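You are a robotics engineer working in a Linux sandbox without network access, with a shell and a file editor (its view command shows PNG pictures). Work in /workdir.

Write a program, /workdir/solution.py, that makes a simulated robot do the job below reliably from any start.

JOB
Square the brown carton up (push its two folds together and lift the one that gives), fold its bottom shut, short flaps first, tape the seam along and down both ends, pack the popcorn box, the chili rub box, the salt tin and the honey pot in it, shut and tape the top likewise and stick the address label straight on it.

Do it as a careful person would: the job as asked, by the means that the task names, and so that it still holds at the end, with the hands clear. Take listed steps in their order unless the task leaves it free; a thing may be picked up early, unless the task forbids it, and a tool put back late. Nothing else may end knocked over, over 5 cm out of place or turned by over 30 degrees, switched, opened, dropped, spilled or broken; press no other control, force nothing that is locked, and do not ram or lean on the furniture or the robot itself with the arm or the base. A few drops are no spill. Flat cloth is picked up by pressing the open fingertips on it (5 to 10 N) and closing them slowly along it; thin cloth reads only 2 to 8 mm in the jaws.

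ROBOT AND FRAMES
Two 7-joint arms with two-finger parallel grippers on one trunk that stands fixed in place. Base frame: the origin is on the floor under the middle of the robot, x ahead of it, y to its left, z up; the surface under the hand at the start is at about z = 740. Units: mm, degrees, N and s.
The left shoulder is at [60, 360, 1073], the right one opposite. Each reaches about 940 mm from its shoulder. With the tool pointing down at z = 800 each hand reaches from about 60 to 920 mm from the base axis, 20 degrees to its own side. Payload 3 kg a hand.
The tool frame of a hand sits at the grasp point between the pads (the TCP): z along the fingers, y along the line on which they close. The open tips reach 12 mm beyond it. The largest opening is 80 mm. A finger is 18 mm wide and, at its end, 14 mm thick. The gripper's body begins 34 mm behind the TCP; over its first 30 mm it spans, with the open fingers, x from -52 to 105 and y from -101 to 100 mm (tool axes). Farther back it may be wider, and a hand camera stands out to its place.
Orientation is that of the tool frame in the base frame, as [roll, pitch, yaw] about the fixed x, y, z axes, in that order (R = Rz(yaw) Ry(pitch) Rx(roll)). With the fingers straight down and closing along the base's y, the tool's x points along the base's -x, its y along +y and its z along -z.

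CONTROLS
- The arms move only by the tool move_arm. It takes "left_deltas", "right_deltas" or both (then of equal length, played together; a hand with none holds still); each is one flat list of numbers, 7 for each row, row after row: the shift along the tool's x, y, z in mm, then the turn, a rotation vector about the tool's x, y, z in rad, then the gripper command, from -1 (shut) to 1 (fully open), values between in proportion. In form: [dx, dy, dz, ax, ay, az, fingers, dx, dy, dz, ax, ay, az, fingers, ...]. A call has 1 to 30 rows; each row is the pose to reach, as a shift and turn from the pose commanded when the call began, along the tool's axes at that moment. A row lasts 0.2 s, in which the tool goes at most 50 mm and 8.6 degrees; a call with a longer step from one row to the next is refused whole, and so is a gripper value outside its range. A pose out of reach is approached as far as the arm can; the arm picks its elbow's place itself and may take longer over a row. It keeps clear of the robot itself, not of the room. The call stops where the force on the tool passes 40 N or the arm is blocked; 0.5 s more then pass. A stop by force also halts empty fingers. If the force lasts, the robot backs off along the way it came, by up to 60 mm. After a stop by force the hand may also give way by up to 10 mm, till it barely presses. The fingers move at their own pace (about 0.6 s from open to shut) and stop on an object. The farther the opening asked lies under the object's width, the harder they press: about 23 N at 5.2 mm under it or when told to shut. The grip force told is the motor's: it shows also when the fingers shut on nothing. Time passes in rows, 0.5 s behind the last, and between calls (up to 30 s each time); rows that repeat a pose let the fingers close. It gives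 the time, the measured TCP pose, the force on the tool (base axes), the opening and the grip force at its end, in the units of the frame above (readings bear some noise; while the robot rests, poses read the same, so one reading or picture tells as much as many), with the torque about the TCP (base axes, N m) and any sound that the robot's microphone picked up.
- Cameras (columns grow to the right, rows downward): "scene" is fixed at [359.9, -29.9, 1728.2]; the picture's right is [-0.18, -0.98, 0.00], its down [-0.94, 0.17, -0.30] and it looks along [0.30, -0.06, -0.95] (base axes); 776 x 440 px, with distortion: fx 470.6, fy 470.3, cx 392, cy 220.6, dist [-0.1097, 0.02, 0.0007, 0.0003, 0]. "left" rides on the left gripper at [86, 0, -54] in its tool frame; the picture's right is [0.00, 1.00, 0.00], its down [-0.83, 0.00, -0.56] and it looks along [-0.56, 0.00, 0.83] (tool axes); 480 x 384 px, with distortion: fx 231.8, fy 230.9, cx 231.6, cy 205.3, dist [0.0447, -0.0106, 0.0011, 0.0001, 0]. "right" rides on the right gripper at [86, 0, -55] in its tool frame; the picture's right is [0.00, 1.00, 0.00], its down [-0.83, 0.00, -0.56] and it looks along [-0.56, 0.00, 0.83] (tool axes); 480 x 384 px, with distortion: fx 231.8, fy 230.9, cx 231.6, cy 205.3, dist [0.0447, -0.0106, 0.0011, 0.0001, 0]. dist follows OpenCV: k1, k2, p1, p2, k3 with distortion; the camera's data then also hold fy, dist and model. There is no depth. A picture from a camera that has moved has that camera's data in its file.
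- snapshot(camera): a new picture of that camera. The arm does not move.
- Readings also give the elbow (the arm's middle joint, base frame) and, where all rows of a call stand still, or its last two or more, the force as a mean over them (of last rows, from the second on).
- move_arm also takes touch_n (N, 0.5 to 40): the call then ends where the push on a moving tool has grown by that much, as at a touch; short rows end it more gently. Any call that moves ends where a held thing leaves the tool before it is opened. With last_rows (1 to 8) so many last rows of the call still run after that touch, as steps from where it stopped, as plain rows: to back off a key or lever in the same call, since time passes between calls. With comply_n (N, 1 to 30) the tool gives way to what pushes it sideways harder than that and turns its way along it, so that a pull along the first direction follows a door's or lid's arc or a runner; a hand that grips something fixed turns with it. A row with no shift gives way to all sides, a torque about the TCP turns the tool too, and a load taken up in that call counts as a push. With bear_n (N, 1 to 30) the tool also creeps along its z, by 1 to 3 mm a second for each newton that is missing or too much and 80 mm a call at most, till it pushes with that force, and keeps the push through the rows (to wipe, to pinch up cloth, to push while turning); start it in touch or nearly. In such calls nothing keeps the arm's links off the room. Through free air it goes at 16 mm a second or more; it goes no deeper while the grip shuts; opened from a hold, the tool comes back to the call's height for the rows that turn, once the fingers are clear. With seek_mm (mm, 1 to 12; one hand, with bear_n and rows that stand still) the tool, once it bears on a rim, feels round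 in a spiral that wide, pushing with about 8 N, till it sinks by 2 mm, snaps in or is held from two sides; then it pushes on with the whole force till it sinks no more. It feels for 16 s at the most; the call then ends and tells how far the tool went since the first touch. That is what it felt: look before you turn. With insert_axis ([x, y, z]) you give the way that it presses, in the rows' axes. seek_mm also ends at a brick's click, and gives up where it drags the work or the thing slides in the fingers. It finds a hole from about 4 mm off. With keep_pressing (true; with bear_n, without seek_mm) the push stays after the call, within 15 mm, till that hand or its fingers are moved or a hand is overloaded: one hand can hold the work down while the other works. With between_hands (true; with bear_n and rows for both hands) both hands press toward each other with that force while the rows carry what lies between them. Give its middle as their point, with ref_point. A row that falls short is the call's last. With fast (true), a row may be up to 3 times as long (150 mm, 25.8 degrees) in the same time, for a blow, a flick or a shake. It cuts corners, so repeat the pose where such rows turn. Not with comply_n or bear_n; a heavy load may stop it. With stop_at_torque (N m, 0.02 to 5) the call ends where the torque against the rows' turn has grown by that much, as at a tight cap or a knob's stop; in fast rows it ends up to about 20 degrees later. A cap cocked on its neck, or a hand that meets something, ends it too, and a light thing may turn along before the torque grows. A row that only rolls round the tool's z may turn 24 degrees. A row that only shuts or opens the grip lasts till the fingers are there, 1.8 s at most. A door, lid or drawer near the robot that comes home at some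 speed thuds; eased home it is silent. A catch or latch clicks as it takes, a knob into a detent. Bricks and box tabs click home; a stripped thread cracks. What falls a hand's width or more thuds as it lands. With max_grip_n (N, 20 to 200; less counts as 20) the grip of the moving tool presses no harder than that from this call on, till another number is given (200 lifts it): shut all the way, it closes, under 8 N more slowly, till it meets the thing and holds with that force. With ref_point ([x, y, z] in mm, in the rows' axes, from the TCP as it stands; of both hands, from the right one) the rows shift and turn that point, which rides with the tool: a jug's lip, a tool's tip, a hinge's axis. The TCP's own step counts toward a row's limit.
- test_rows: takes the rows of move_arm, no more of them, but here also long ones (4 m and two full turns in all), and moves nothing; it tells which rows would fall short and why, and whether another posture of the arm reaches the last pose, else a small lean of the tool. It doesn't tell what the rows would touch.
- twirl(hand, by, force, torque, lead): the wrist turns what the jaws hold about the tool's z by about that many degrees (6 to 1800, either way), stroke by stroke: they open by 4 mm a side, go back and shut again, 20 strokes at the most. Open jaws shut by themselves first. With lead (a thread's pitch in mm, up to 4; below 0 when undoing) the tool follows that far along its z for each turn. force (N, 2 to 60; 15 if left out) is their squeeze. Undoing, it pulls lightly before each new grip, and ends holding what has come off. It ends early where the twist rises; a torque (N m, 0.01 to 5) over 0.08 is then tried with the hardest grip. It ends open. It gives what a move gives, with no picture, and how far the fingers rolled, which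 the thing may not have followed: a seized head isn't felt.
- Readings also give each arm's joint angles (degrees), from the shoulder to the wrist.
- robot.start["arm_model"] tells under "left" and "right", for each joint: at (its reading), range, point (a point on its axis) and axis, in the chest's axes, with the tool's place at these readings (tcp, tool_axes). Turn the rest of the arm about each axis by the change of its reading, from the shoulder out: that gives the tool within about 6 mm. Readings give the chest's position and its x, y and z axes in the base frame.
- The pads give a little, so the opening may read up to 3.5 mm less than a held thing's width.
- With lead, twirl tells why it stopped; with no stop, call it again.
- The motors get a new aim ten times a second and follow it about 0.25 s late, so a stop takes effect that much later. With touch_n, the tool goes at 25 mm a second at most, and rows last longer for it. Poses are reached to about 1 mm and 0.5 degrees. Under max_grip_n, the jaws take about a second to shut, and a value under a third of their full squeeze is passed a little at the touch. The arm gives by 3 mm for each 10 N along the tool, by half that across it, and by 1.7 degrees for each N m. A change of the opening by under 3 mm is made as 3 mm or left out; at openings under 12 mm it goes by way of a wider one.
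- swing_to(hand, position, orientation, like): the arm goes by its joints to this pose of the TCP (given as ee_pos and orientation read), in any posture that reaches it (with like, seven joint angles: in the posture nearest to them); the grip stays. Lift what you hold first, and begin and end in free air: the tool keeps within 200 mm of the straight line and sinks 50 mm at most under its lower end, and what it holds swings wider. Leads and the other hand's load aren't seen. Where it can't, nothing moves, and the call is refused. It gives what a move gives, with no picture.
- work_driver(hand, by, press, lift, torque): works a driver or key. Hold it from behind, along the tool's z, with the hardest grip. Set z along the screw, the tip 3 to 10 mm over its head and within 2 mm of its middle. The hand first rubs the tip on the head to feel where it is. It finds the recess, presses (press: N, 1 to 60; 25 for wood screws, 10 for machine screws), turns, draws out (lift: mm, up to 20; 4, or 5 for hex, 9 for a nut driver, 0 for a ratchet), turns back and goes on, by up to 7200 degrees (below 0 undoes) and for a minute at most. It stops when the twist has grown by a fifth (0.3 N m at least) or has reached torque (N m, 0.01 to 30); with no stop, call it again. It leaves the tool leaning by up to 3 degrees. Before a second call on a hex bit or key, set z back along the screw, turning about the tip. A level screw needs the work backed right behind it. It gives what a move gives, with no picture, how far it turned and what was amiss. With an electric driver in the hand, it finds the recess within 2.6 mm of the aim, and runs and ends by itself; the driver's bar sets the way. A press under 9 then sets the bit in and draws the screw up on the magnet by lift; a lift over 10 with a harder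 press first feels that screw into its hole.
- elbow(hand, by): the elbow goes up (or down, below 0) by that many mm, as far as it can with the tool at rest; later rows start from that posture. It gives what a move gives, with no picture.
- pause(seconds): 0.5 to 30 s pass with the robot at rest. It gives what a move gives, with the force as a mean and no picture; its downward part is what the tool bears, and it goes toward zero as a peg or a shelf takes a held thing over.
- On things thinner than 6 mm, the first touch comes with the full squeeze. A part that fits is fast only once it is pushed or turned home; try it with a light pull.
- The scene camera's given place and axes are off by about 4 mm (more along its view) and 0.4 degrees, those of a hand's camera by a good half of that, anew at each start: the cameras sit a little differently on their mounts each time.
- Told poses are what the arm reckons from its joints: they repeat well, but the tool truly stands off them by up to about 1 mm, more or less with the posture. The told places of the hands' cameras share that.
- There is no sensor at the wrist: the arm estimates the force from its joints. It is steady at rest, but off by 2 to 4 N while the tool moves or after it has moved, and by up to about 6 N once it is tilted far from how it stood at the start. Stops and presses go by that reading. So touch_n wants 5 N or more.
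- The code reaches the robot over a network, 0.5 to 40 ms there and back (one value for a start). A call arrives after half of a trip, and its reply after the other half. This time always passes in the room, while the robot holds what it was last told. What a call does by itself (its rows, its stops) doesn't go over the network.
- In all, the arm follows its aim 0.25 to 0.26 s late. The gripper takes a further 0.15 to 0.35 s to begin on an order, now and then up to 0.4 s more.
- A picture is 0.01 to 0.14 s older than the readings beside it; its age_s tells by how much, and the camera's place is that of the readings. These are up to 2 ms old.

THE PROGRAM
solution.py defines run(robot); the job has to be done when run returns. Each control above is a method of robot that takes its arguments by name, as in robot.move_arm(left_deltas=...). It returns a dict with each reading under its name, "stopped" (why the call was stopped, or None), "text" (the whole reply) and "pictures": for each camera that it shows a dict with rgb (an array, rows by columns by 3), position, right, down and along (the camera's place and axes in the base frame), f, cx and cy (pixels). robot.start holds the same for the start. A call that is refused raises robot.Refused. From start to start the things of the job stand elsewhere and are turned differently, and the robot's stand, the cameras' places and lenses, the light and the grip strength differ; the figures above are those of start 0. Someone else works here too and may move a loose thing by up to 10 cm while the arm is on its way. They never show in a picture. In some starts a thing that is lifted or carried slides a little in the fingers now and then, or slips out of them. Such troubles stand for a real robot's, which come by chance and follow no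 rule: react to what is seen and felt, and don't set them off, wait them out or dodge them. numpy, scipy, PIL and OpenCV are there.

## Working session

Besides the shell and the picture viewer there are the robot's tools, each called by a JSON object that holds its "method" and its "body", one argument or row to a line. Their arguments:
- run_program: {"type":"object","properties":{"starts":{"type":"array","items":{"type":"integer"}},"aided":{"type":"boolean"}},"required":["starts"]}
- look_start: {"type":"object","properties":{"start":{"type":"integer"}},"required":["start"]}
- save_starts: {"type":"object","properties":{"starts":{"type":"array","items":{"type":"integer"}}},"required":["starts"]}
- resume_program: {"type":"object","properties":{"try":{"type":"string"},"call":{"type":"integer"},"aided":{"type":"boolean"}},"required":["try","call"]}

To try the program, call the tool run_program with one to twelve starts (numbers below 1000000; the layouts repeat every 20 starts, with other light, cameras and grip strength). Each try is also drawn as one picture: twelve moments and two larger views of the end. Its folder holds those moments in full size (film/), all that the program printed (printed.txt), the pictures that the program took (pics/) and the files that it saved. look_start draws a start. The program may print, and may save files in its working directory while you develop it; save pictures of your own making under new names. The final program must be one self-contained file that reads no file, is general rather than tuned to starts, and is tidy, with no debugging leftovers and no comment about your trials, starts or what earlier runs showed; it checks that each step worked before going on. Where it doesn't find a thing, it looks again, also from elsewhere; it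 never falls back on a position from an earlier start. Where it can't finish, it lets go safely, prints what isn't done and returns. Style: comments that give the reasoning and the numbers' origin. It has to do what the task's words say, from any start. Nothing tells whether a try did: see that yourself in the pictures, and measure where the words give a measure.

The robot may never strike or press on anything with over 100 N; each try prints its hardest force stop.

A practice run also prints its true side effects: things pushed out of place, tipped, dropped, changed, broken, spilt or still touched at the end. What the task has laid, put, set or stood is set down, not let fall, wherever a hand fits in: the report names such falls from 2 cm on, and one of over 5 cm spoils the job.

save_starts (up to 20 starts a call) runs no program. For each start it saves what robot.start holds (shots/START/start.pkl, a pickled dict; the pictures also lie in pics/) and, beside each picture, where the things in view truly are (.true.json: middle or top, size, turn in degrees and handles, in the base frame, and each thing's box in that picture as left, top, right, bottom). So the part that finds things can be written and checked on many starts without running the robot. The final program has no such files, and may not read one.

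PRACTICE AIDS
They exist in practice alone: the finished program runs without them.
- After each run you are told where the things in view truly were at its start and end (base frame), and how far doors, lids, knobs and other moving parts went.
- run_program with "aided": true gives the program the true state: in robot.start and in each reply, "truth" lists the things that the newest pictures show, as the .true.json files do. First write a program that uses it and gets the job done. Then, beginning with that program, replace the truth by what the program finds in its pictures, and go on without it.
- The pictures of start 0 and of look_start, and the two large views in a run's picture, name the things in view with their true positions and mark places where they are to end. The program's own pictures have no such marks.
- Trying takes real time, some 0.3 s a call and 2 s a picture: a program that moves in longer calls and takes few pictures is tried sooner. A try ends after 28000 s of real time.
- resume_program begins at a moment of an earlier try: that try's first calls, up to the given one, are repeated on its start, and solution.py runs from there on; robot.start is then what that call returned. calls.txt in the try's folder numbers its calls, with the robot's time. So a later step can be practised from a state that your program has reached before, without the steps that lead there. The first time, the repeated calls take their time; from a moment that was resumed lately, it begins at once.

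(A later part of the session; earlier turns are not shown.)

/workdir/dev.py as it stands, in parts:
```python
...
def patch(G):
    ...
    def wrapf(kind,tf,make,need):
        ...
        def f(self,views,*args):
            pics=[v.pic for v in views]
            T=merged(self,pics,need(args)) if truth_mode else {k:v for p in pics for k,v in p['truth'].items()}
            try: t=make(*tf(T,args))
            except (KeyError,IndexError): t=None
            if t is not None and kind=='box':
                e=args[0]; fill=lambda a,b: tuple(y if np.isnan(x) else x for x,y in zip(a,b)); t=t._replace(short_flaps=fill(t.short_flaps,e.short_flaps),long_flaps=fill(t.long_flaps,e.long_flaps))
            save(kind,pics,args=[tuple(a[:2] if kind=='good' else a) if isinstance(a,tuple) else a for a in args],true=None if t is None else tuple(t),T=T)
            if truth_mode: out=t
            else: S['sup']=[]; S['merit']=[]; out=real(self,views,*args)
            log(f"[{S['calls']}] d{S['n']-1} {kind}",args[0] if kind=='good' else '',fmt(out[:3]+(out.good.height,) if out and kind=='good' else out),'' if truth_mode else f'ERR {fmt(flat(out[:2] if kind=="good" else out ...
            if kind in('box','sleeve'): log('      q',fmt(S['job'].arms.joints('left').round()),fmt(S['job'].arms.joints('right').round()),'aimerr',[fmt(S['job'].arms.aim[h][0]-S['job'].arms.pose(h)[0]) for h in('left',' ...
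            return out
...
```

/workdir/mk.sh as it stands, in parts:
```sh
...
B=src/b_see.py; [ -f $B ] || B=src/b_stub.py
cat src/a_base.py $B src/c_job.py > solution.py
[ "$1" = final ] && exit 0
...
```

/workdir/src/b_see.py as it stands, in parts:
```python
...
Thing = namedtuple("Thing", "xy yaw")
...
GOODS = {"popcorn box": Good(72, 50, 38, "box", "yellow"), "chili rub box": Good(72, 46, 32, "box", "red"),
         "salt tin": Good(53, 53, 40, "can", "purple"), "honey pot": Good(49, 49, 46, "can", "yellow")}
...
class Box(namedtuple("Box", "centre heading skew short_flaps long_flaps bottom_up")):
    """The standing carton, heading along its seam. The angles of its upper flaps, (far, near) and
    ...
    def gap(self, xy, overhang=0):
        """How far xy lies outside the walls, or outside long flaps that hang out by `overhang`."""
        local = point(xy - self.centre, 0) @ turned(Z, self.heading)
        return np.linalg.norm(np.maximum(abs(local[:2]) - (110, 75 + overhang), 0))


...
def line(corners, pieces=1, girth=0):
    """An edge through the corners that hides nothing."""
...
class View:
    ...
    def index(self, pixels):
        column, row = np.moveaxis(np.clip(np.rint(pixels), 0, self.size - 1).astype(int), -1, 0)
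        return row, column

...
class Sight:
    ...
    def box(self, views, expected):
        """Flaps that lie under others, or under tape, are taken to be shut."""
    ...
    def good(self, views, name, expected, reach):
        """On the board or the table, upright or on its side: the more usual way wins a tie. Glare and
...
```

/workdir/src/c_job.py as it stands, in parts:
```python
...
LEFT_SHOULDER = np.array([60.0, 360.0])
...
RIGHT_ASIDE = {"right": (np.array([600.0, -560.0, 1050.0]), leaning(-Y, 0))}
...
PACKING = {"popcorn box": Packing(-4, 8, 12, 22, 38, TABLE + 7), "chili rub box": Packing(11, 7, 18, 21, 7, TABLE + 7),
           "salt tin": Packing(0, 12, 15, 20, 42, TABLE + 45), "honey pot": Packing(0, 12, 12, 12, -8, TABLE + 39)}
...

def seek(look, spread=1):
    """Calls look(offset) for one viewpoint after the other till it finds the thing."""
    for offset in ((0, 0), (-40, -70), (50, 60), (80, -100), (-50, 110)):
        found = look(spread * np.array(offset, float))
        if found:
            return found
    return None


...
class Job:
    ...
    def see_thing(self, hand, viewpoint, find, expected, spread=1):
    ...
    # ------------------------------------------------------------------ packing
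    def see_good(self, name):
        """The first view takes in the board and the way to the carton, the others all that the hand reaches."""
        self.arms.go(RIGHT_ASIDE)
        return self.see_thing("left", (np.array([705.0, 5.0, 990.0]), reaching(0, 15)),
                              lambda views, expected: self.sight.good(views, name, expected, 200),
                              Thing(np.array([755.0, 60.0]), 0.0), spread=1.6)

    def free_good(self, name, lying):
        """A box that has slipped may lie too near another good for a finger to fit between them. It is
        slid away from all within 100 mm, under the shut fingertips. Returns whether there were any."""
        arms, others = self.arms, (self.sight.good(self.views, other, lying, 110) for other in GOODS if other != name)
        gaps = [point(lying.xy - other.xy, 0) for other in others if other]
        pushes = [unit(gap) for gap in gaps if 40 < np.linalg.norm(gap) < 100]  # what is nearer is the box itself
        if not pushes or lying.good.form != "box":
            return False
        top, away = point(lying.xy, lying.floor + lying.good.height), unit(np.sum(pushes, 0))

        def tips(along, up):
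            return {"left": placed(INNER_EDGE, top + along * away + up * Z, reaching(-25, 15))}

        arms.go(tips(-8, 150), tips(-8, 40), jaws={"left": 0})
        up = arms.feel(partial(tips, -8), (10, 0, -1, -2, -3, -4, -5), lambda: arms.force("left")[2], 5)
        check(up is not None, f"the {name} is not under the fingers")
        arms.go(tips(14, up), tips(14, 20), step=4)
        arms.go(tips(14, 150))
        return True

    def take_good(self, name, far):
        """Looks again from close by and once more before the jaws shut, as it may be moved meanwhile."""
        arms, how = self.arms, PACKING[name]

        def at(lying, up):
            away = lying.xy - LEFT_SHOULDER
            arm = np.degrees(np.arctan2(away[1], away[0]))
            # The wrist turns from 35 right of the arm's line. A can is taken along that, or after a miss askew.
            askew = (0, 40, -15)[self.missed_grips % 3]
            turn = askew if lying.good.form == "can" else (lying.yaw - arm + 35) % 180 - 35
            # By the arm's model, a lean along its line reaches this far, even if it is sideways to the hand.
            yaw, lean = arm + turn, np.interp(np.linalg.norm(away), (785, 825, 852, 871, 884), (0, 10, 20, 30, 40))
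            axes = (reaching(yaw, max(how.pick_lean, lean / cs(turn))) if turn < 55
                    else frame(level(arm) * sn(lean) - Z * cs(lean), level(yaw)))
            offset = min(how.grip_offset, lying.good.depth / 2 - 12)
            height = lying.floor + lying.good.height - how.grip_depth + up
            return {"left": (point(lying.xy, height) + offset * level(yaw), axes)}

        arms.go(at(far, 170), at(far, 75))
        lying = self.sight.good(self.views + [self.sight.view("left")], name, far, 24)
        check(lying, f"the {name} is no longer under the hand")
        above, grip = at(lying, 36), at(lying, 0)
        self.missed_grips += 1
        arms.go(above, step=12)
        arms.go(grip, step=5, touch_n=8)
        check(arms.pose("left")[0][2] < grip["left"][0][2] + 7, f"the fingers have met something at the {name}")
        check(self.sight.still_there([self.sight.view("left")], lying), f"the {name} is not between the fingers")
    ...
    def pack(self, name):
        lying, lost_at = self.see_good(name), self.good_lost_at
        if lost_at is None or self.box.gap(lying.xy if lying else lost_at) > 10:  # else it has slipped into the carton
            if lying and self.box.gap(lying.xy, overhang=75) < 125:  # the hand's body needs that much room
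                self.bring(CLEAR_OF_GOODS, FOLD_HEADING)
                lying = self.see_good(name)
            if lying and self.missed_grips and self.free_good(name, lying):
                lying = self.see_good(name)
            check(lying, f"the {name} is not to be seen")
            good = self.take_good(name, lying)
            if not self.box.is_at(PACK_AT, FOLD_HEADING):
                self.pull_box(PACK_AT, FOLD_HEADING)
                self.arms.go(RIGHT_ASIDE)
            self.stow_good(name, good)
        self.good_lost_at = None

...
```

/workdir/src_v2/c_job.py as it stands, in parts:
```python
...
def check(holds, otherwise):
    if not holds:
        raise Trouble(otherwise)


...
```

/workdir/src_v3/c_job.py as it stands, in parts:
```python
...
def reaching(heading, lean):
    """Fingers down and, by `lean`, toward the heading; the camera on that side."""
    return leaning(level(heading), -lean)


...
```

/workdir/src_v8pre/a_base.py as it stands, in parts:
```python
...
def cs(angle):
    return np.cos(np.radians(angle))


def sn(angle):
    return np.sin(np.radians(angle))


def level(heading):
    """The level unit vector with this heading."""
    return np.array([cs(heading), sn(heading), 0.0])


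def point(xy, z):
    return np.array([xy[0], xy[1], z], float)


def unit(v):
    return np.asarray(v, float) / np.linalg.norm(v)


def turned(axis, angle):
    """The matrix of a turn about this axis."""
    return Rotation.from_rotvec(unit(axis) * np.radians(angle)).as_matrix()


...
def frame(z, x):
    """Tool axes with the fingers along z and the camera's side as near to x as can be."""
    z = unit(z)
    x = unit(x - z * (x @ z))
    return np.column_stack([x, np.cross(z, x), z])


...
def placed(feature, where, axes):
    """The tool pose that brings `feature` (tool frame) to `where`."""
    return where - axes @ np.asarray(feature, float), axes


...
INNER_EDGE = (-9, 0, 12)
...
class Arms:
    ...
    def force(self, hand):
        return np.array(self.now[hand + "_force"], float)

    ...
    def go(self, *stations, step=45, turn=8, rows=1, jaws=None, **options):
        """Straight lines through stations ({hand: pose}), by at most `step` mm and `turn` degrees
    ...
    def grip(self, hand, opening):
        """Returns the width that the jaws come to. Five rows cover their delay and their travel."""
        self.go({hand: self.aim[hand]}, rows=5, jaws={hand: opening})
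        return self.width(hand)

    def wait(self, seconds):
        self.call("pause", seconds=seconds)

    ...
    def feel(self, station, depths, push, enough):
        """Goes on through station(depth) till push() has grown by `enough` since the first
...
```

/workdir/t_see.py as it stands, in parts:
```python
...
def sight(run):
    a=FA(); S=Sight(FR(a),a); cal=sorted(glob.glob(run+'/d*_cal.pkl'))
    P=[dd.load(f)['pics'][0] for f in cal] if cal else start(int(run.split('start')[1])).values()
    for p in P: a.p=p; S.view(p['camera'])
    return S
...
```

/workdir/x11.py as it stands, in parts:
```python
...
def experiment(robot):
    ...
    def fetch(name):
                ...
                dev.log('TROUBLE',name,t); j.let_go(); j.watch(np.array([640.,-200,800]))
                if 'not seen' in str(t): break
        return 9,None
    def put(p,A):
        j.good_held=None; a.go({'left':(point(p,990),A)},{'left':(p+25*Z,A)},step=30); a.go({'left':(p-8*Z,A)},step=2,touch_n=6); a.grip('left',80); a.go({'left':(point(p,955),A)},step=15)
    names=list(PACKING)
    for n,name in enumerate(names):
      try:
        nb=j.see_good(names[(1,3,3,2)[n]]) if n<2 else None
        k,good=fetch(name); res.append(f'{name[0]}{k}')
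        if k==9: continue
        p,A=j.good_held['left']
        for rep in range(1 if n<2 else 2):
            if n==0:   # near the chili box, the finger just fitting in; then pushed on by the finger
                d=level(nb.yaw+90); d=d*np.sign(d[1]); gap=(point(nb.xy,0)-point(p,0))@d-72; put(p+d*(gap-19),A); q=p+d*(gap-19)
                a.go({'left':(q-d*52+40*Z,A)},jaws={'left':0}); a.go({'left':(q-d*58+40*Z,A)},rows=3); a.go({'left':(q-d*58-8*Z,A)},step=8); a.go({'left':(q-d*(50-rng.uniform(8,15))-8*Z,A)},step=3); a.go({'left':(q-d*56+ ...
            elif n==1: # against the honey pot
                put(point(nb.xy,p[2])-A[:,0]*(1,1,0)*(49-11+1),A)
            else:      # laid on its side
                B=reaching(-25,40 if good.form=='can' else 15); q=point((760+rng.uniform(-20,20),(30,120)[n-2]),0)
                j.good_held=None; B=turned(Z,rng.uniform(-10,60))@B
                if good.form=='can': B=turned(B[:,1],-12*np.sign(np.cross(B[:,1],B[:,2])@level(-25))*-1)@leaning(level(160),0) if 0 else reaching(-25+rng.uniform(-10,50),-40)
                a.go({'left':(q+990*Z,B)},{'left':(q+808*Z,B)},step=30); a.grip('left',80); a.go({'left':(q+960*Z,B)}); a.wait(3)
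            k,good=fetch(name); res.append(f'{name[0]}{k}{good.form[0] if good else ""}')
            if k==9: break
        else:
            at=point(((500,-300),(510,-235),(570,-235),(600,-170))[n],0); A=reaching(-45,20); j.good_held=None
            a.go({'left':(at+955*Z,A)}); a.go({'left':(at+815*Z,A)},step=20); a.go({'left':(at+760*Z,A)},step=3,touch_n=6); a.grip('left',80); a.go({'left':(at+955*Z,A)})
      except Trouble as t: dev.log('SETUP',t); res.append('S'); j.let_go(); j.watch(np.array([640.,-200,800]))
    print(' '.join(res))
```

```bash
cd /workdir && for s in 134 136 139; do echo == $s; grep -vE "^LET GO|mount" runs/090_start$s/log.txt | cut -c1-150 | head -$([ $s = 136 ] && echo 75 || echo 32); done; grep SETUP runs/090_start131/log.txt
```

```text
== 134
[8] d2 good chili rub box ((699.5,137.4),0,752,32) ERR (-0.5,-0.6,0) s[0.57, 0.54, 0.88, 0.62, 0.54, 0.54, 0.48, 0.51, 0.43, 0.51, 0.87, 0.64, 0.52, 0
[11] d3 good popcorn box ((699.5,32.3),0.8,752,38) ERR (-0.5,0.3,0.8) s[0.94, 0.8, 0.69, 0.69, 0.57, 0.56, 0.53, 0.57, 0.72, 0.88, 0.83, 0.65, 0.51, 0
[13] d4 good popcorn box ((699.2,32.2),-0.6,752,38) ERR (-0.8,0.2,-0.6) s[0.97, 0.63, 0.97, 0.6, 0.97, 0.63, 0.97, 0.6, 0.78, 0.66, 0.78, 0.78, 0.86, 
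   grip left 71.9 24.8
   [20] put:1612 STOP row 16 (left hand): changed by as much as was asked  
[30] d6 good popcorn box ((701.9,60.1),-4.7,752,38) ERR (-1.1,-0.9,0.3) s[1.0, 0.7, 1.0, 0.7, 0.53, 0.51, 0.44, 0.6, 0.96, 0.77, 0.94, 0.74, 0.5, 0.48
[32] d7 good popcorn box ((701.1,60.4),-4.7,752,38) ERR (-1.9,-0.6,0.3) s[0.99, 0.68, 0.99, 0.66, 0.99, 0.68, 0.99, 0.66, 0.78, 0.65, 0.78, 0.71, 0.78
   [34] take_good:1340 STOP row 7 (left hand): changed by as much as was asked  
TROUBLE popcorn box the fingers have met something at the popcorn box
[49] d8 good popcorn box ((701.6,60.2),-4.2,752,38) ERR (-1.4,-0.8,0.8) s[0.99, 0.69, 1.0, 0.76, 0.57, 0.51, 0.58, 0.61, 0.9, 0.81, 0.88, 0.77, 0.54, 
[49] d9 good chili rub box ((699.1,136.3),-0.9,752,32) ERR (-0.9,-1.7,-0.9) s[0.35, 0.53, 0.81, 0.6, 0.41, 0.5, 0.81, 0.74, 0.54, 0.55, 0.8, 0.66, 0.4
[49] d10 good salt tin ((794.3,34.3),-4.2,752,40) ERR (-1.7,-0.7,-4.2) s[0.49, 0.43, 0.95, 0.52, 0.44, 0.41, 0.9, 0.54, 0.58, 0.52, 0.57, 0.44, 0.72, 
[49] d11 good honey pot ((794,132.8),-4.2,752,46) ERR (-2,-2.2,-4.2) s[0.78, 0.69, 0.81, 1.0, 0.82, 0.71, 0.72, 1.0, 0.77, 0.89, 0.78, 0.82, 0.88, 0.8
   feel free_good -3 (-0.4,1.5,4.9,5.7)
FREED
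[60] d12 good popcorn box ((684,47.8),-5.6,752,38) ERR (-2,-0.2,-0.6) s[0.94, 0.74, 0.82, 0.76, 0.4, 0.48, 0.55, 0.6, 0.93, 0.78, 0.85, 0.71, 0.56, 0.
[62] d13 good popcorn box ((684.2,47.6),-5.4,752,38) ERR (-1.8,-0.4,-0.4) s[0.98, 0.68, 0.98, 0.65, 0.98, 0.66, 0.98, 0.65, 0.81, 0.71, 0.81, 0.64, 0.
   [64] take_good:1340 STOP row 7 (left hand): changed by as much as was asked  
TROUBLE popcorn box the fingers have met something at the popcorn box
[78] d14 good popcorn box ((683.9,47.6),-5.2,752,38) ERR (-2.1,-0.4,-0.2) s[0.92, 0.72, 0.77, 0.76, 0.44, 0.43, 0.49, 0.61, 0.91, 0.78, 0.78, 0.76, 0.
[78] d15 good chili rub box ((698.4,137.4),-1,752,32) ERR (-1.6,0.4,-1) s[0.55, 0.51, 0.53, 0.58, 0.46, 0.52, 0.83, 0.72, 0.52, 0.51, 0.59, 0.54, 0.51
[78] d16 good salt tin ((794.5,34.4),-5.2,752,40) ERR (-1.5,-0.6,-5.2) s[0.49, 0.53, 0.95, 0.53, 0.56, 0.47, 0.88, 0.72, 0.56, 0.5, 0.51, 0.53, 0.68, 
[78] d17 good honey pot ((794.2,132.9),-5.2,752,46) ERR (-1.8,-2.1,-5.2) s[0.8, 0.77, 0.8, 0.98, 0.8, 0.86, 0.81, 1.0, 0.85, 0.85, 0.77, 0.78, 0.91, 0
   feel free_good -3 (-0.8,1.3,3.7,5.4)
FREED
[89] d18 good popcorn box ((680.8,27.2),-5.8,752,38) ERR (-1.2,0.2,-0.8) s[0.96, 0.82, 0.62, 0.57, 0.51, 0.47, 0.48, 0.5, 0.98, 0.79, 0.81, 0.62, 0.4,
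[91] d19 good popcorn box ((680.8,26.8),-5.4,752,38) ERR (-1.2,-0.2,-0.4) s[0.98, 0.66, 0.98, 0.74, 0.98, 0.66, 0.98, 0.61, 0.79, 0.67, 0.79, 0.67, 0.
   grip left 71.9 25.2
   [99] experiment:1635 STOP row 14 (left hand): changed by as much as was asked  
[104] d21 good honey pot ((794.4,133.3),0,752,46) ERR (-1.6,-1.7,0) s[0.64, 0.6, 0.43, 1.0, 0.55, 0.51, 0.39, 1.0, 0.45, 0.49, 0.55, 0.55, 0.45, 0.53,
[107] d22 good chili rub box ((699.6,136.8),-0.1,752,32) ERR (-0.4,-0.2,-0.1) s[0.45, 0.45, 0.88, 0.63, 0.5, 0.51, 0.46, 0.45, 0.56, 0.45, 0.9, 0.69, 
[109] d23 good chili rub box ((699,136.9),0.4,752,32) ERR (-1,-0.1,0.4) s[0.96, 0.65, 0.96, 0.65, 0.96, 0.59, 0.96, 0.64, 0.64, 0.54, 0.72, 0.64, 0.68
== 136
[8] d2 good chili rub box ((723.4,140.4),-5.7,752,32) ERR (2.4,1.4,0.3) s[0.49, 0.54, 0.93, 0.65, 0.38, 0.21, 0.51, 0.59, 0.29, 0.56, 0.85, 0.75, 0.4,
[11] d3 good popcorn box ((711.9,35.1),-7.3,752,38) ERR (2.9,1.1,-1.3) s[0.96, 0.65, 0.8, 0.54, 0.47, 0.43, 0.47, 0.42, 0.9, 0.64, 0.79, 0.54, 0.56, 0
[13] d4 good popcorn box ((710.7,35.3),-6.2,752,38) ERR (1.7,1.3,-0.2) s[0.97, 0.58, 0.97, 0.71, 0.97, 0.58, 0.97, 0.58, 0.83, 0.73, 0.83, 0.69, 0.83,
   grip left 71.7 44.1
   [20] put:1612 STOP row 16 (left hand): changed by as much as was asked  
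[30] d6 good popcorn box ((718,67.6),-10.9,752,38) ERR (2,0.6,0.1) s[0.62, 0.74, 1.0, 0.74, 0.42, 0.43, 0.45, 0.44, 0.63, 0.76, 0.93, 0.76, 0.43, 0.43
[32] d7 good popcorn box ((717.1,68.5),-10.9,752,38) ERR (1.1,1.5,0.1) s[0.98, 0.7, 0.98, 0.73, 0.98, 0.63, 0.98, 0.62, 0.8, 0.69, 0.81, 0.73, 0.8, 0.
   [34] take_good:1340 STOP row 7 (left hand): changed by as much as was asked  
TROUBLE popcorn box the fingers have met something at the popcorn box
[49] d8 good popcorn box ((717.9,67.9),-10.4,752,38) ERR (1.9,0.9,0.6) s[0.71, 0.71, 1.0, 0.65, 0.47, 0.42, 0.4, 0.46, 0.63, 0.73, 0.97, 0.77, 0.47, 0
[49] d9 good chili rub box ((724.4,142.7),-4.4,752,32) ERR (3.4,1.7,2.6) s[0.46, 0.65, 0.72, 0.66, 0.39, 0.5, 0.85, 0.63, 0.45, 0.54, 0.81, 0.6, 0.4, 
[49] d10 good salt tin ((806.3,27.2),-10.4,752,40) ERR (1.3,1.2,-4.4) s[0.39, 0.59, 0.98, 0.36, 0.42, 0.57, 0.83, 0.34, 0.46, 0.36, 0.62, 0.62, 0.74, 
[49] d11 good honey pot ((817.3,125.7),-10.4,752,46) ERR (1.3,0.7,-4.4) s[0.78, 0.72, 0.81, 0.98, 0.82, 0.76, 0.92, 1.0, 0.85, 0.86, 0.88, 0.69, 0.93,
   feel free_good -2 (1.4,3,5.6)
FREED
[59] d12 good popcorn box ((699.4,58.7),-10.9,752,38) ERR (1.4,1.7,0.1) s[0.9, 0.62, 0.9, 0.62, 0.51, 0.43, 0.45, 0.45, 0.9, 0.7, 0.9, 0.66, 0.43, 0.3
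[61] d13 good popcorn box ((700,58.5),-11.4,752,38) ERR (2,1.5,-0.4) s[0.97, 0.71, 0.97, 0.66, 0.97, 0.66, 0.97, 0.62, 0.77, 0.75, 0.77, 0.63, 0.77, 0
   [63] take_good:1340 STOP row 7 (left hand): changed by as much as was asked  
TROUBLE popcorn box the fingers have met something at the popcorn box
[78] d14 good popcorn box ((699.1,58.2),-11,752,38) ERR (0.1,1.2,-0) s[0.9, 0.62, 0.89, 0.65, 0.47, 0.4, 0.39, 0.44, 0.89, 0.71, 0.89, 0.73, 0.52, 0.3
[78] d15 good chili rub box ((723.4,141.2),-5.5,752,32) ERR (2.4,0.2,1.5) s[0.47, 0.38, 0.55, 0.53, 0.43, 0.53, 0.95, 0.5, 0.46, 0.44, 0.51, 0.47, 0.3
[78] d16 good salt tin ((799.6,56.2),-11,752,40) ERR (0.6,0.2,-5) s[0.48, 0.38, 1.0, 1.0, 0.41, 0.4, 0.92, 0.92, 0.52, 0.51, 0.44, 0.43, 0.69, 0.71, 0
[78] d17 good honey pot ((702.8,70.8),69.7,752,49) ERR (-113.2,-54.2,75.7) s[0.79, 0.75, 0.79, 0.75, 0.82, 0.82, 0.83, 0.8, 0.72, 0.86, 0.79, 0.78, 0.
   feel free_good -3 (0.5,2,4.8,5.7)
FREED
[89] d18 good popcorn box ((693,38.8),-11.4,752,38) ERR (1,1.8,-0.4) s[0.93, 0.67, 0.78, 0.57, 0.46, 0.4, 0.44, 0.44, 0.93, 0.71, 0.72, 0.56, 0.4, 0.4
[91] d19 good popcorn box ((693,38.4),-11.2,752,38) ERR (1,1.4,-0.2) s[0.97, 0.59, 0.97, 0.64, 0.97, 0.6, 0.97, 0.64, 0.74, 0.57, 0.74, 0.62, 0.74, 0.
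   grip left 71.7 44.1
   [99] experiment:1635 STOP row 13 (left hand): changed by as much as was asked  
[104] d21 good honey pot ((817.1,126),0,752,46) ERR (1.1,1,6) s[0.34, 0.44, 0.3, 1.0, 0.28, 0.48, 0.27, 1.0, 0.38, 0.38, 0.5, 0.56, 0.27, 0.38, 0.75, 
[107] d22 good chili rub box ((723.7,141.6),-5.8,752,32) ERR (2.7,0.6,1.2) s[0.44, 0.51, 0.94, 0.61, 0.33, 0.22, 0.48, 0.57, 0.34, 0.56, 0.85, 0.69, 0
[109] d23 good chili rub box ((722.6,141.5),-6.3,752,32) ERR (1.6,0.5,0.7) s[0.93, 0.55, 0.93, 0.58, 0.93, 0.53, 0.93, 0.59, 0.68, 0.58, 0.72, 0.54, 0
   grip left 71.7 44.0
   [116] put:1612 STOP row 15 (left hand): changed by as much as was asked  
[121] d25 good chili rub box ((769.2,132.9),-6.2,752,32) ERR (1.2,1.9,0.8) s[0.41, 0.49, 0.57, 0.61, 0.45, 0.59, 0.95, 0.72, 0.27, 0.55, 0.58, 0.67, 0
[123] d26 good chili rub box ((768.3,132.6),-7.5,752,32) ERR (0.3,1.6,-0.5) s[0.9, 0.46, 0.9, 0.47, 0.9, 0.43, 0.9, 0.56, 0.7, 0.52, 0.72, 0.52, 0.67,
   grip left 71.7 44.1
   [131] experiment:1635 STOP row 15 (left hand): changed by as much as was asked  
[136] d28 good salt tin ((801.5,49.1),0,752,40) ERR (0.5,0.1,0) s[0.12, 0.51, 1.0, 0.92, 0.08, 0.08, 0.91, 0.82, 0.19, 0.42, 0.41, 0.46, 0.75, 0.72, 0
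[138] d29 good salt tin ((802.2,50),0,752,40) ERR (1.2,1,0) s[0.97, 0.97, 0.97, 0.97, 0.71, 0.71, 0.69, 0.71, 0.63, 0.63, 0.63, 0.63, 0.63, 0.63, 0.63
   [140] take_good:1340 STOP row 4 (left hand): changed by as much as was asked  
TROUBLE salt tin the fingers have met something at the salt tin
[155] d30 good salt tin ((802.2,49.7),0,752,40) ERR (1.2,0.7,0) s[0.19, 0.51, 1.0, 0.94, 0.24, 0.46, 0.94, 0.82, 0.13, 0.43, 0.41, 0.44, 0.72, 0.67, 0
[155] d31 good popcorn box None ERR ((504,-304),-45) s[0.34, 0.3, 0.34, 0.4, 0.33, 0.39, 0.48, 0.47, 0.35, 0.3, 0.5, 0.41, 0.38, 0.41, 0.46, 0.51, 0.3
[155] d32 good chili rub box None ERR ((503,-229),-44) s[0.3, 0.5, 0.41, 0.49, 0.43, 0.45, 0.36, 0.45, 0.32, 0.42, 0.45, 0.37, 0.43, 0.35, 0.43, 0.35,
[155] d33 good honey pot ((817.7,125.5),0,752,46) ERR (1.7,0.5,6) s[0.13, 0.53, 0.24, 1.0, 0.13, 0.55, 0.27, 1.0, 0.25, 0.32, 0.55, 0.51, 0.4, 0.51, 0
[157] d34 good salt tin ((802.3,50.3),0,752,40) ERR (1.3,1.3,0) s[0.99, 0.99, 0.99, 0.99, 0.72, 0.72, 0.72, 0.72, 0.6, 0.59, 0.65, 0.59, 0.6, 0.58, 0.
   grip left 52.0 43.9
   [162] take_good:1345 STOP row 7 (left hand): the held thing left the tool  thud
TROUBLE salt tin stopped in row 7 (left hand): the held thing left the tool; the commanded pose is now the measured one
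[176] d36 good salt tin ((815.7,75),0,752,40) ERR (0.7,1,-14) s[0.5, 0.53, 0.45, 0.98, 0.46, 0.49, 0.37, 0.94, 0.54, 0.38, 0.4, 0.46, 0.37, 0.43, 0.71
[178] d37 good salt tin ((816.1,75.1),0,752,40) ERR (1.1,1.1,-14) s[0.97, 0.97, 0.97, 0.97, 0.69, 0.69, 0.69, 0.69, 0.65, 0.64, 0.65, 0.64, 0.65, 0.64
   [180] take_good:1340 STOP row 4 (left hand): changed by as much as was asked  
TROUBLE salt tin the fingers have met something at the salt tin
[195] d38 good salt tin ((815.7,75),0,752,40) ERR (0.7,1,-14) s[0.44, 0.51, 0.39, 0.98, 0.31, 0.53, 0.37, 0.94, 0.42, 0.39, 0.42, 0.43, 0.4, 0.49, 0.7
[195] d39 good popcorn box None ERR ((504,-304),-45) s[0.45, 0.35, 0.44, 0.46, 0.39, 0.39, 0.56, 0.46, 0.41, 0.3, 0.5, 0.43, 0.38, 0.34, 0.61, 0.52, 0
[195] d40 good chili rub box None ERR ((503,-229),-44) s[0.27, 0.44, 0.37, 0.36, 0.32, 0.42, 0.34, 0.32, 0.5, 0.35, 0.39, 0.43, 0.36, 0.41, 0.42, 0.35
[195] d41 good honey pot ((817.6,124.9),0,752,46) ERR (0.6,-0.1,6) s[0.31, 1.0, 0.64, 1.0, 0.34, 1.0, 0.42, 1.0, 0.36, 0.38, 0.61, 0.59, 0.38, 0.51, 0
[197] d42 good salt tin ((815.9,75.1),0,752,40) ERR (0.9,1.1,-14) s[0.99, 0.99, 0.99, 0.99, 0.68, 0.68, 0.68, 0.68, 0.61, 0.62, 0.65, 0.62, 0.61, 0.64
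   [199] take_good:1340 STOP row 4 (left hand): changed by as much as was asked  
TROUBLE salt tin the fingers have met something at the salt tin
[213] d43 good salt tin ((815.9,75.4),0,752,40) ERR (0.9,1.4,-14) s[0.44, 0.51, 0.41, 0.98, 0.41, 0.53, 0.35, 0.93, 0.48, 0.37, 0.42, 0.45, 0.48, 0.43
[213] d44 good popcorn box None ERR ((504,-304),-45) s[0.41, 0.44, 0.52, 0.34, 0.38, 0.35, 0.55, 0.45, 0.4, 0.33, 0.54, 0.39, 0.38, 0.33, 0.53, 0.48, 
[213] d45 good chili rub box None ERR ((503,-229),-44) s[0.34, 0.43, 0.36, 0.42, 0.39, 0.48, 0.35, 0.32, 0.48, 0.42, 0.4, 0.41, 0.39, 0.33, 0.38, 0.32
[213] d46 good honey pot ((818.3,125.1),0,752,46) ERR (1.3,0.1,6) s[0.36, 1.0, 0.64, 1.0, 0.37, 1.0, 0.46, 1.0, 0.4, 0.43, 0.55, 0.49, 0.51, 0.49, 0.6
[215] d47 good salt tin ((816.2,74.7),0,752,40) ERR (1.2,0.7,-14) s[1.0, 1.0, 1.0, 1.0, 0.68, 0.68, 0.68, 0.68, 0.61, 0.65, 0.61, 0.65, 0.61, 0.65, 0.
   [217] take_good:1340 STOP row 4 (left hand): changed by as much as was asked  
TROUBLE salt tin the fingers have met something at the salt tin
[232] d48 good salt tin ((815.6,75.3),0,752,40) ERR (0.6,1.3,-14) s[0.46, 0.49, 0.39, 1.0, 0.37, 0.47, 0.58, 0.96, 0.38, 0.39, 0.46, 0.45, 0.44, 0.43,
[232] d49 good popcorn box None ERR ((504,-304),-45) s[0.45, 0.35, 0.49, 0.5, 0.44, 0.33, 0.51, 0.45, 0.47, 0.31, 0.47, 0.49, 0.39, 0.39, 0.54, 0.52, 
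[232] d50 good chili rub box None ERR ((503,-229),-44) s[0.31, 0.46, 0.25, 0.44, 0.39, 0.32, 0.35, 0.38, 0.48, 0.39, 0.4, 0.38, 0.37, 0.44, 0.33, 0.42
[232] d51 good honey pot ((818.3,124.7),0,752,46) ERR (0.3,0.7,6) s[0.45, 1.0, 0.66, 1.0, 0.4, 0.55, 0.39, 1.0, 0.4, 0.4, 0.59, 0.53, 0.38, 0.5, 0.7, 
[234] d52 good salt tin ((815.8,74.8),0,752,40) ERR (0.8,0.8,-14) s[0.98, 0.98, 0.98, 0.98, 0.69, 0.69, 0.62, 0.62, 0.64, 0.68, 0.62, 0.68, 0.64, 0.68
   [236] take_good:1340 STOP row 4 (left hand): changed by as much as was asked  
TROUBLE salt tin the fingers have met something at the salt tin
== 139
[8] d2 good chili rub box ((718.1,134.8),-6,752,32) ERR (2.1,-0.2,-0) s[0.5, 0.5, 0.88, 0.62, 0.43, 0.0, 0.39, 0.62, 0.48, 0.46, 0.78, 0.68, 0.44, 0.4
[11] d3 good popcorn box ((707.1,31.3),-7.5,752,38) ERR (2.1,1.3,-1.5) s[0.92, 0.54, 0.66, 0.61, 0.5, 0.44, 0.46, 0.42, 0.9, 0.63, 0.75, 0.58, 0.36, 0
[13] d4 good popcorn box ((705.7,31.1),-6.1,752,38) ERR (0.7,1.1,-0.1) s[0.93, 0.56, 0.93, 0.68, 0.93, 0.58, 0.93, 0.53, 0.71, 0.68, 0.71, 0.72, 0.78,
   grip left 71.9 36.2
   [20] put:1612 STOP row 16 (left hand): changed by as much as was asked  
[30] d6 good popcorn box ((714.6,63.7),-11.3,752,38) ERR (2.6,0.7,0.7) s[1.0, 0.71, 1.0, 0.62, 0.38, 0.45, 0.42, 0.52, 0.98, 0.73, 0.99, 0.77, 0.41, 0
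[32] d7 good popcorn box ((713.5,62.9),-12.3,752,38) ERR (1.5,-0.1,-0.3) s[1.0, 0.61, 1.0, 0.68, 1.0, 0.6, 1.0, 0.59, 0.77, 0.64, 0.77, 0.72, 0.76, 0.
   [34] take_good:1340 STOP row 7 (left hand): changed by as much as was asked  
TROUBLE popcorn box the fingers have met something at the popcorn box
[48] d8 good popcorn box ((714.7,62.6),-11.1,752,38) ERR (2.7,0.6,0.9) s[1.0, 0.65, 1.0, 0.69, 0.41, 0.4, 0.39, 0.63, 0.99, 0.74, 0.97, 0.78, 0.45, 0.
[48] d9 good chili rub box ((716.8,137),-8.5,752,32) ERR (-0.2,1,-1.5) s[0.34, 0.64, 0.81, 0.63, 0.39, 0.4, 0.81, 0.71, 0.53, 0.54, 0.77, 0.56, 0.39, 
[48] d10 good salt tin ((801.9,23.6),-11.1,752,40) ERR (0.9,0.6,-5.1) s[0.42, 0.65, 0.98, 0.28, 0.44, 0.59, 0.83, 0.21, 0.55, 0.34, 0.56, 0.57, 0.75, 
[48] d11 good honey pot ((811.7,121.6),-11.1,752,46) ERR (-0.3,-0.4,-5.1) s[0.82, 0.77, 0.82, 1.0, 0.8, 0.74, 0.86, 1.0, 0.9, 0.87, 0.9, 0.82, 0.93, 0
   feel free_good -4 (1.6,1.2,2.5,4.6,6.4)
FREED
[60] d12 good popcorn box ((694.1,50.4),-12.2,752,38) ERR (1.1,-0.6,-0.2) s[0.95, 0.69, 0.95, 0.69, 0.45, 0.35, 0.38, 0.42, 0.95, 0.71, 0.8, 0.71, 0.4
[62] d13 good popcorn box ((694.3,51.4),-11.9,752,38) ERR (1.3,0.4,0.1) s[0.98, 0.7, 0.98, 0.56, 0.98, 0.59, 0.98, 0.56, 0.81, 0.73, 0.81, 0.64, 0.78,
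   [64] take_good:1340 STOP row 7 (left hand): changed by as much as was asked  
TROUBLE popcorn box the fingers have met something at the popcorn box
[79] d14 good popcorn box ((694.8,50.3),-12.3,752,38) ERR (1.8,-0.7,-0.3) s[0.96, 0.66, 0.81, 0.66, 0.46, 0.36, 0.44, 0.4, 0.97, 0.67, 0.8, 0.64, 0.4,
[79] d15 good chili rub box ((718.8,135.6),-6.7,752,32) ERR (1.8,-0.4,0.3) s[0.55, 0.44, 0.51, 0.41, 0.46, 0.61, 0.82, 0.56, 0.32, 0.41, 0.49, 0.56, 0
[79] d16 good salt tin ((801.9,22.4),-12.3,752,40) ERR (0.9,0.4,-6.3) s[0.4, 0.34, 0.98, 0.23, 0.42, 0.56, 0.85, 0.28, 0.64, 0.37, 0.59, 0.41, 0.63, 0
[79] d17 good honey pot ((692.9,62.6),-8.9,752,49) ERR (-119.1,-59.4,-2.9) s[0.8, 0.74, 0.8, 0.84, 0.76, 0.78, 0.73, 0.78, 0.95, 0.94, 0.96, 0.86, 0.8
   feel free_good None (-1.8,-2.7,-1.3,0.7,2.5,4.2)
TROUBLE popcorn box the popcorn box is not under the fingers
[102] d18 good popcorn box ((694.5,51),-12.3,752,38) ERR (1.5,-0,-0.3) s[0.96, 0.74, 0.96, 0.74, 0.49, 0.35, 0.4, 0.44, 0.96, 0.72, 0.81, 0.67, 0.42, 
[102] d19 good chili rub box ((718.6,136.3),-6.4,752,32) ERR (1.6,0.3,0.6) s[0.52, 0.46, 0.54, 0.54, 0.51, 0.55, 0.88, 0.66, 0.49, 0.48, 0.51, 0.42, 0
[102] d20 good salt tin ((801.9,23.2),-12.3,752,40) ERR (0.9,1.2,-6.3) s[0.4, 0.36, 0.98, 0.28, 0.46, 0.52, 0.85, 0.27, 0.63, 0.38, 0.55, 0.46, 0.7, 0
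[102] d21 good honey pot ((694.2,38),79.2,752,49) ERR (-117.8,-84,85.2) s[0.84, 0.75, 0.84, 0.82, 0.75, 0.8, 0.78, 0.8, 0.9, 0.94, 0.93, 0.8, 0.9, 0.9
   feel free_good -3 (-0.8,3.1,3.5,5.9)
FREED
[113] d22 good popcorn box ((688.9,31.4),-12.2,752,38) ERR (1.9,1.4,-0.2) s[0.98, 0.6, 0.77, 0.64, 0.33, 0.45, 0.39, 0.44, 0.98, 0.66, 0.78, 0.51, 0.3
SETUP stopped in row 6 (left hand): the force on the tool passed its limit at 50 N (the readings are from after the stop); the commanded pose is now the measured one
SETUP a pose is out of reach
SETUP a pose is out of reach
```

```bash
cd /workdir && python - <<'E'
p='src/c_job.py'; s=open(p).read()
a=s.index('    def see_good(self, name):'); b=s.index('        arms.go(at(far, 170), at(far, 75))')
s=s[:a]+'''    def see_good(self, name):
        """The first view takes in the board and the way to the carton, the others all that the hand reaches."""
        def find(views, expected):
            lying = self.sight.good(views, name, expected, 200)
            return lying if lying and self.box.gap(lying.xy) > 10 else None  # a packed one may look like it

        self.arms.go(RIGHT_ASIDE)
        return self.see_thing("left", (np.array([705.0, 5.0, 990.0]), reaching(0, 15)), find,
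                              Thing(np.array([755.0, 60.0]), 0.0), spread=1.6)

    def free_good(self, name, lying):
        """A good that has slipped may lie too near another one for a finger to fit between them. Under
        the shut fingertips it is slid 32 mm away from that. Returns whether there was one."""
        arms, others = self.arms, (self.sight.good(self.views, other, lying, 110) for other in GOODS if other != name)
        gaps = [point(lying.xy - other.xy, 0) for other in others if other]
        gaps = [gap for gap in gaps if 40 < np.linalg.norm(gap) < 95]  # what is nearer is the good itself
        if not gaps:
            return False
        top, away = point(lying.xy, lying.floor + lying.good.height), unit(min(gaps, key=np.linalg.norm))
        arm, lean = left_reach(lying.xy)

        def tips(along, up):
            return {"left": placed(INNER_EDGE, top + along * away + up * Z, reaching(arm, lean + 10))}

        arms.go(tips(-8, 150), tips(-8, 40), jaws={"left": 0})
        up = arms.feel(partial(tips, -8), (10, *range(-1, -8, -1)), lambda: arms.force("left")[2], 5)
        check(up is not None, f"the {name} is not under the fingers")
        arms.go(tips(24, up), tips(24, 20), step=4)
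        arms.go(tips(24, 150))
        return True

    def take_good(self, name, far):
        """Looks again from close by and once more before the jaws shut, as it may be moved meanwhile."""
        arms, how = self.arms, PACKING[name]

        def at(lying, up):
            # The wrist turns from 35 right of the arm's line. A can is taken along that, or after a miss askew.
            (arm, lean), askew = left_reach(lying.xy), (0, 40, -15)[self.missed_grips % 3]
            turn = askew if lying.good.form == "can" else (lying.yaw - arm + 35) % 180 - 35
            yaw = arm + turn
            axes = (reaching(yaw, max(how.pick_lean, lean / cs(turn))) if turn < 55
                    else frame(level(arm) * sn(lean) - Z * cs(lean), level(yaw)))
            offset = min(how.grip_offset, lying.good.depth / 2 - 12)
            height = lying.floor + lying.good.height - how.grip_depth + up
            return {"left": (point(lying.xy, height) + offset * level(yaw), axes)}

'''+s[b:]
s=s.replace('''def seek(look, spread=1):''','''def left_reach(xy):
    """The heading of the left arm's line to xy, and the lean along that line with which, by the
    arm's model, the fingers get there."""
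    away = xy - LEFT_SHOULDER
    lean = np.interp(np.linalg.norm(away), (785, 825, 852, 871, 884), (0, 10, 20, 30, 40))
    return np.degrees(np.arctan2(away[1], away[0])), lean


def seek(look, spread=1):''')
s=s.replace('''        if lost_at is None or self.box.gap(lying.xy if lying else lost_at) > 10:  # else it has slipped into the carton''','''        if lying or lost_at is None or self.box.gap(lost_at) > 30:  # else it has slipped into the carton''')
open(p,'w').write(s)
s=open('dev.py').read()
s=s.replace('''s{[round(float(x),2) for x in S["merit"] or S["sup"]]}''','''s{[round(float(x),2) for x in (S["merit"] if len(S["merit"])<5 else [max(S["merit"])]) or S["sup"]]}''')
open('dev.py','w').write(s)
s=open('x11.py').read()
a=s.index("            else:      # laid on its side"); b=s.index("            k,good=fetch(name); res.append(f'{name[0]}{k}{good")
s=s[:a]+'''            elif n==2 and rep==0:
                d=unit(point(nb.xy-p[:2],0)); q=point(nb.xy,p[2])-d*85; put(q,A)
                a.go({'left':(q-d*50+60*Z,A)},jaws={'left':0}); a.go({'left':(q-d*50+60*Z,A)},rows=3); a.go({'left':(q-d*50-10*Z,A)},step=8); a.go({'left':(q-d*(41-rng.uniform(25,33))-10*Z,A)},step=3); a.go({'left':(q-d*30+160*Z,A)})
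            else:
                j.good_held=None; B=turned(level(rng.uniform(0,360)),rng.uniform(10,22))@reaching(-20,15); q=point(np.array((755,(30,120)[n-2]))+rng.uniform(-15,15,2),850)
                a.go({'left':(point(q,990),B)},{'left':(q,B)}); a.grip('left',80); a.go({'left':(point(q,960),B)}); a.wait(3)
'''+s[b:]
s=s.replace("if n<2 else None","if n<3 else None").replace("range(1 if n<2 else 2)","range((1,1,3,3)[n])").replace("res=[]\n","res=[]; j.box=Box(np.array([540.,-250]),90.,0,(0,0),(0,0),False)\n")
open('x11.py','w').write(s)
E
./mk.sh dev x11.py
```

```text
(no output)
```

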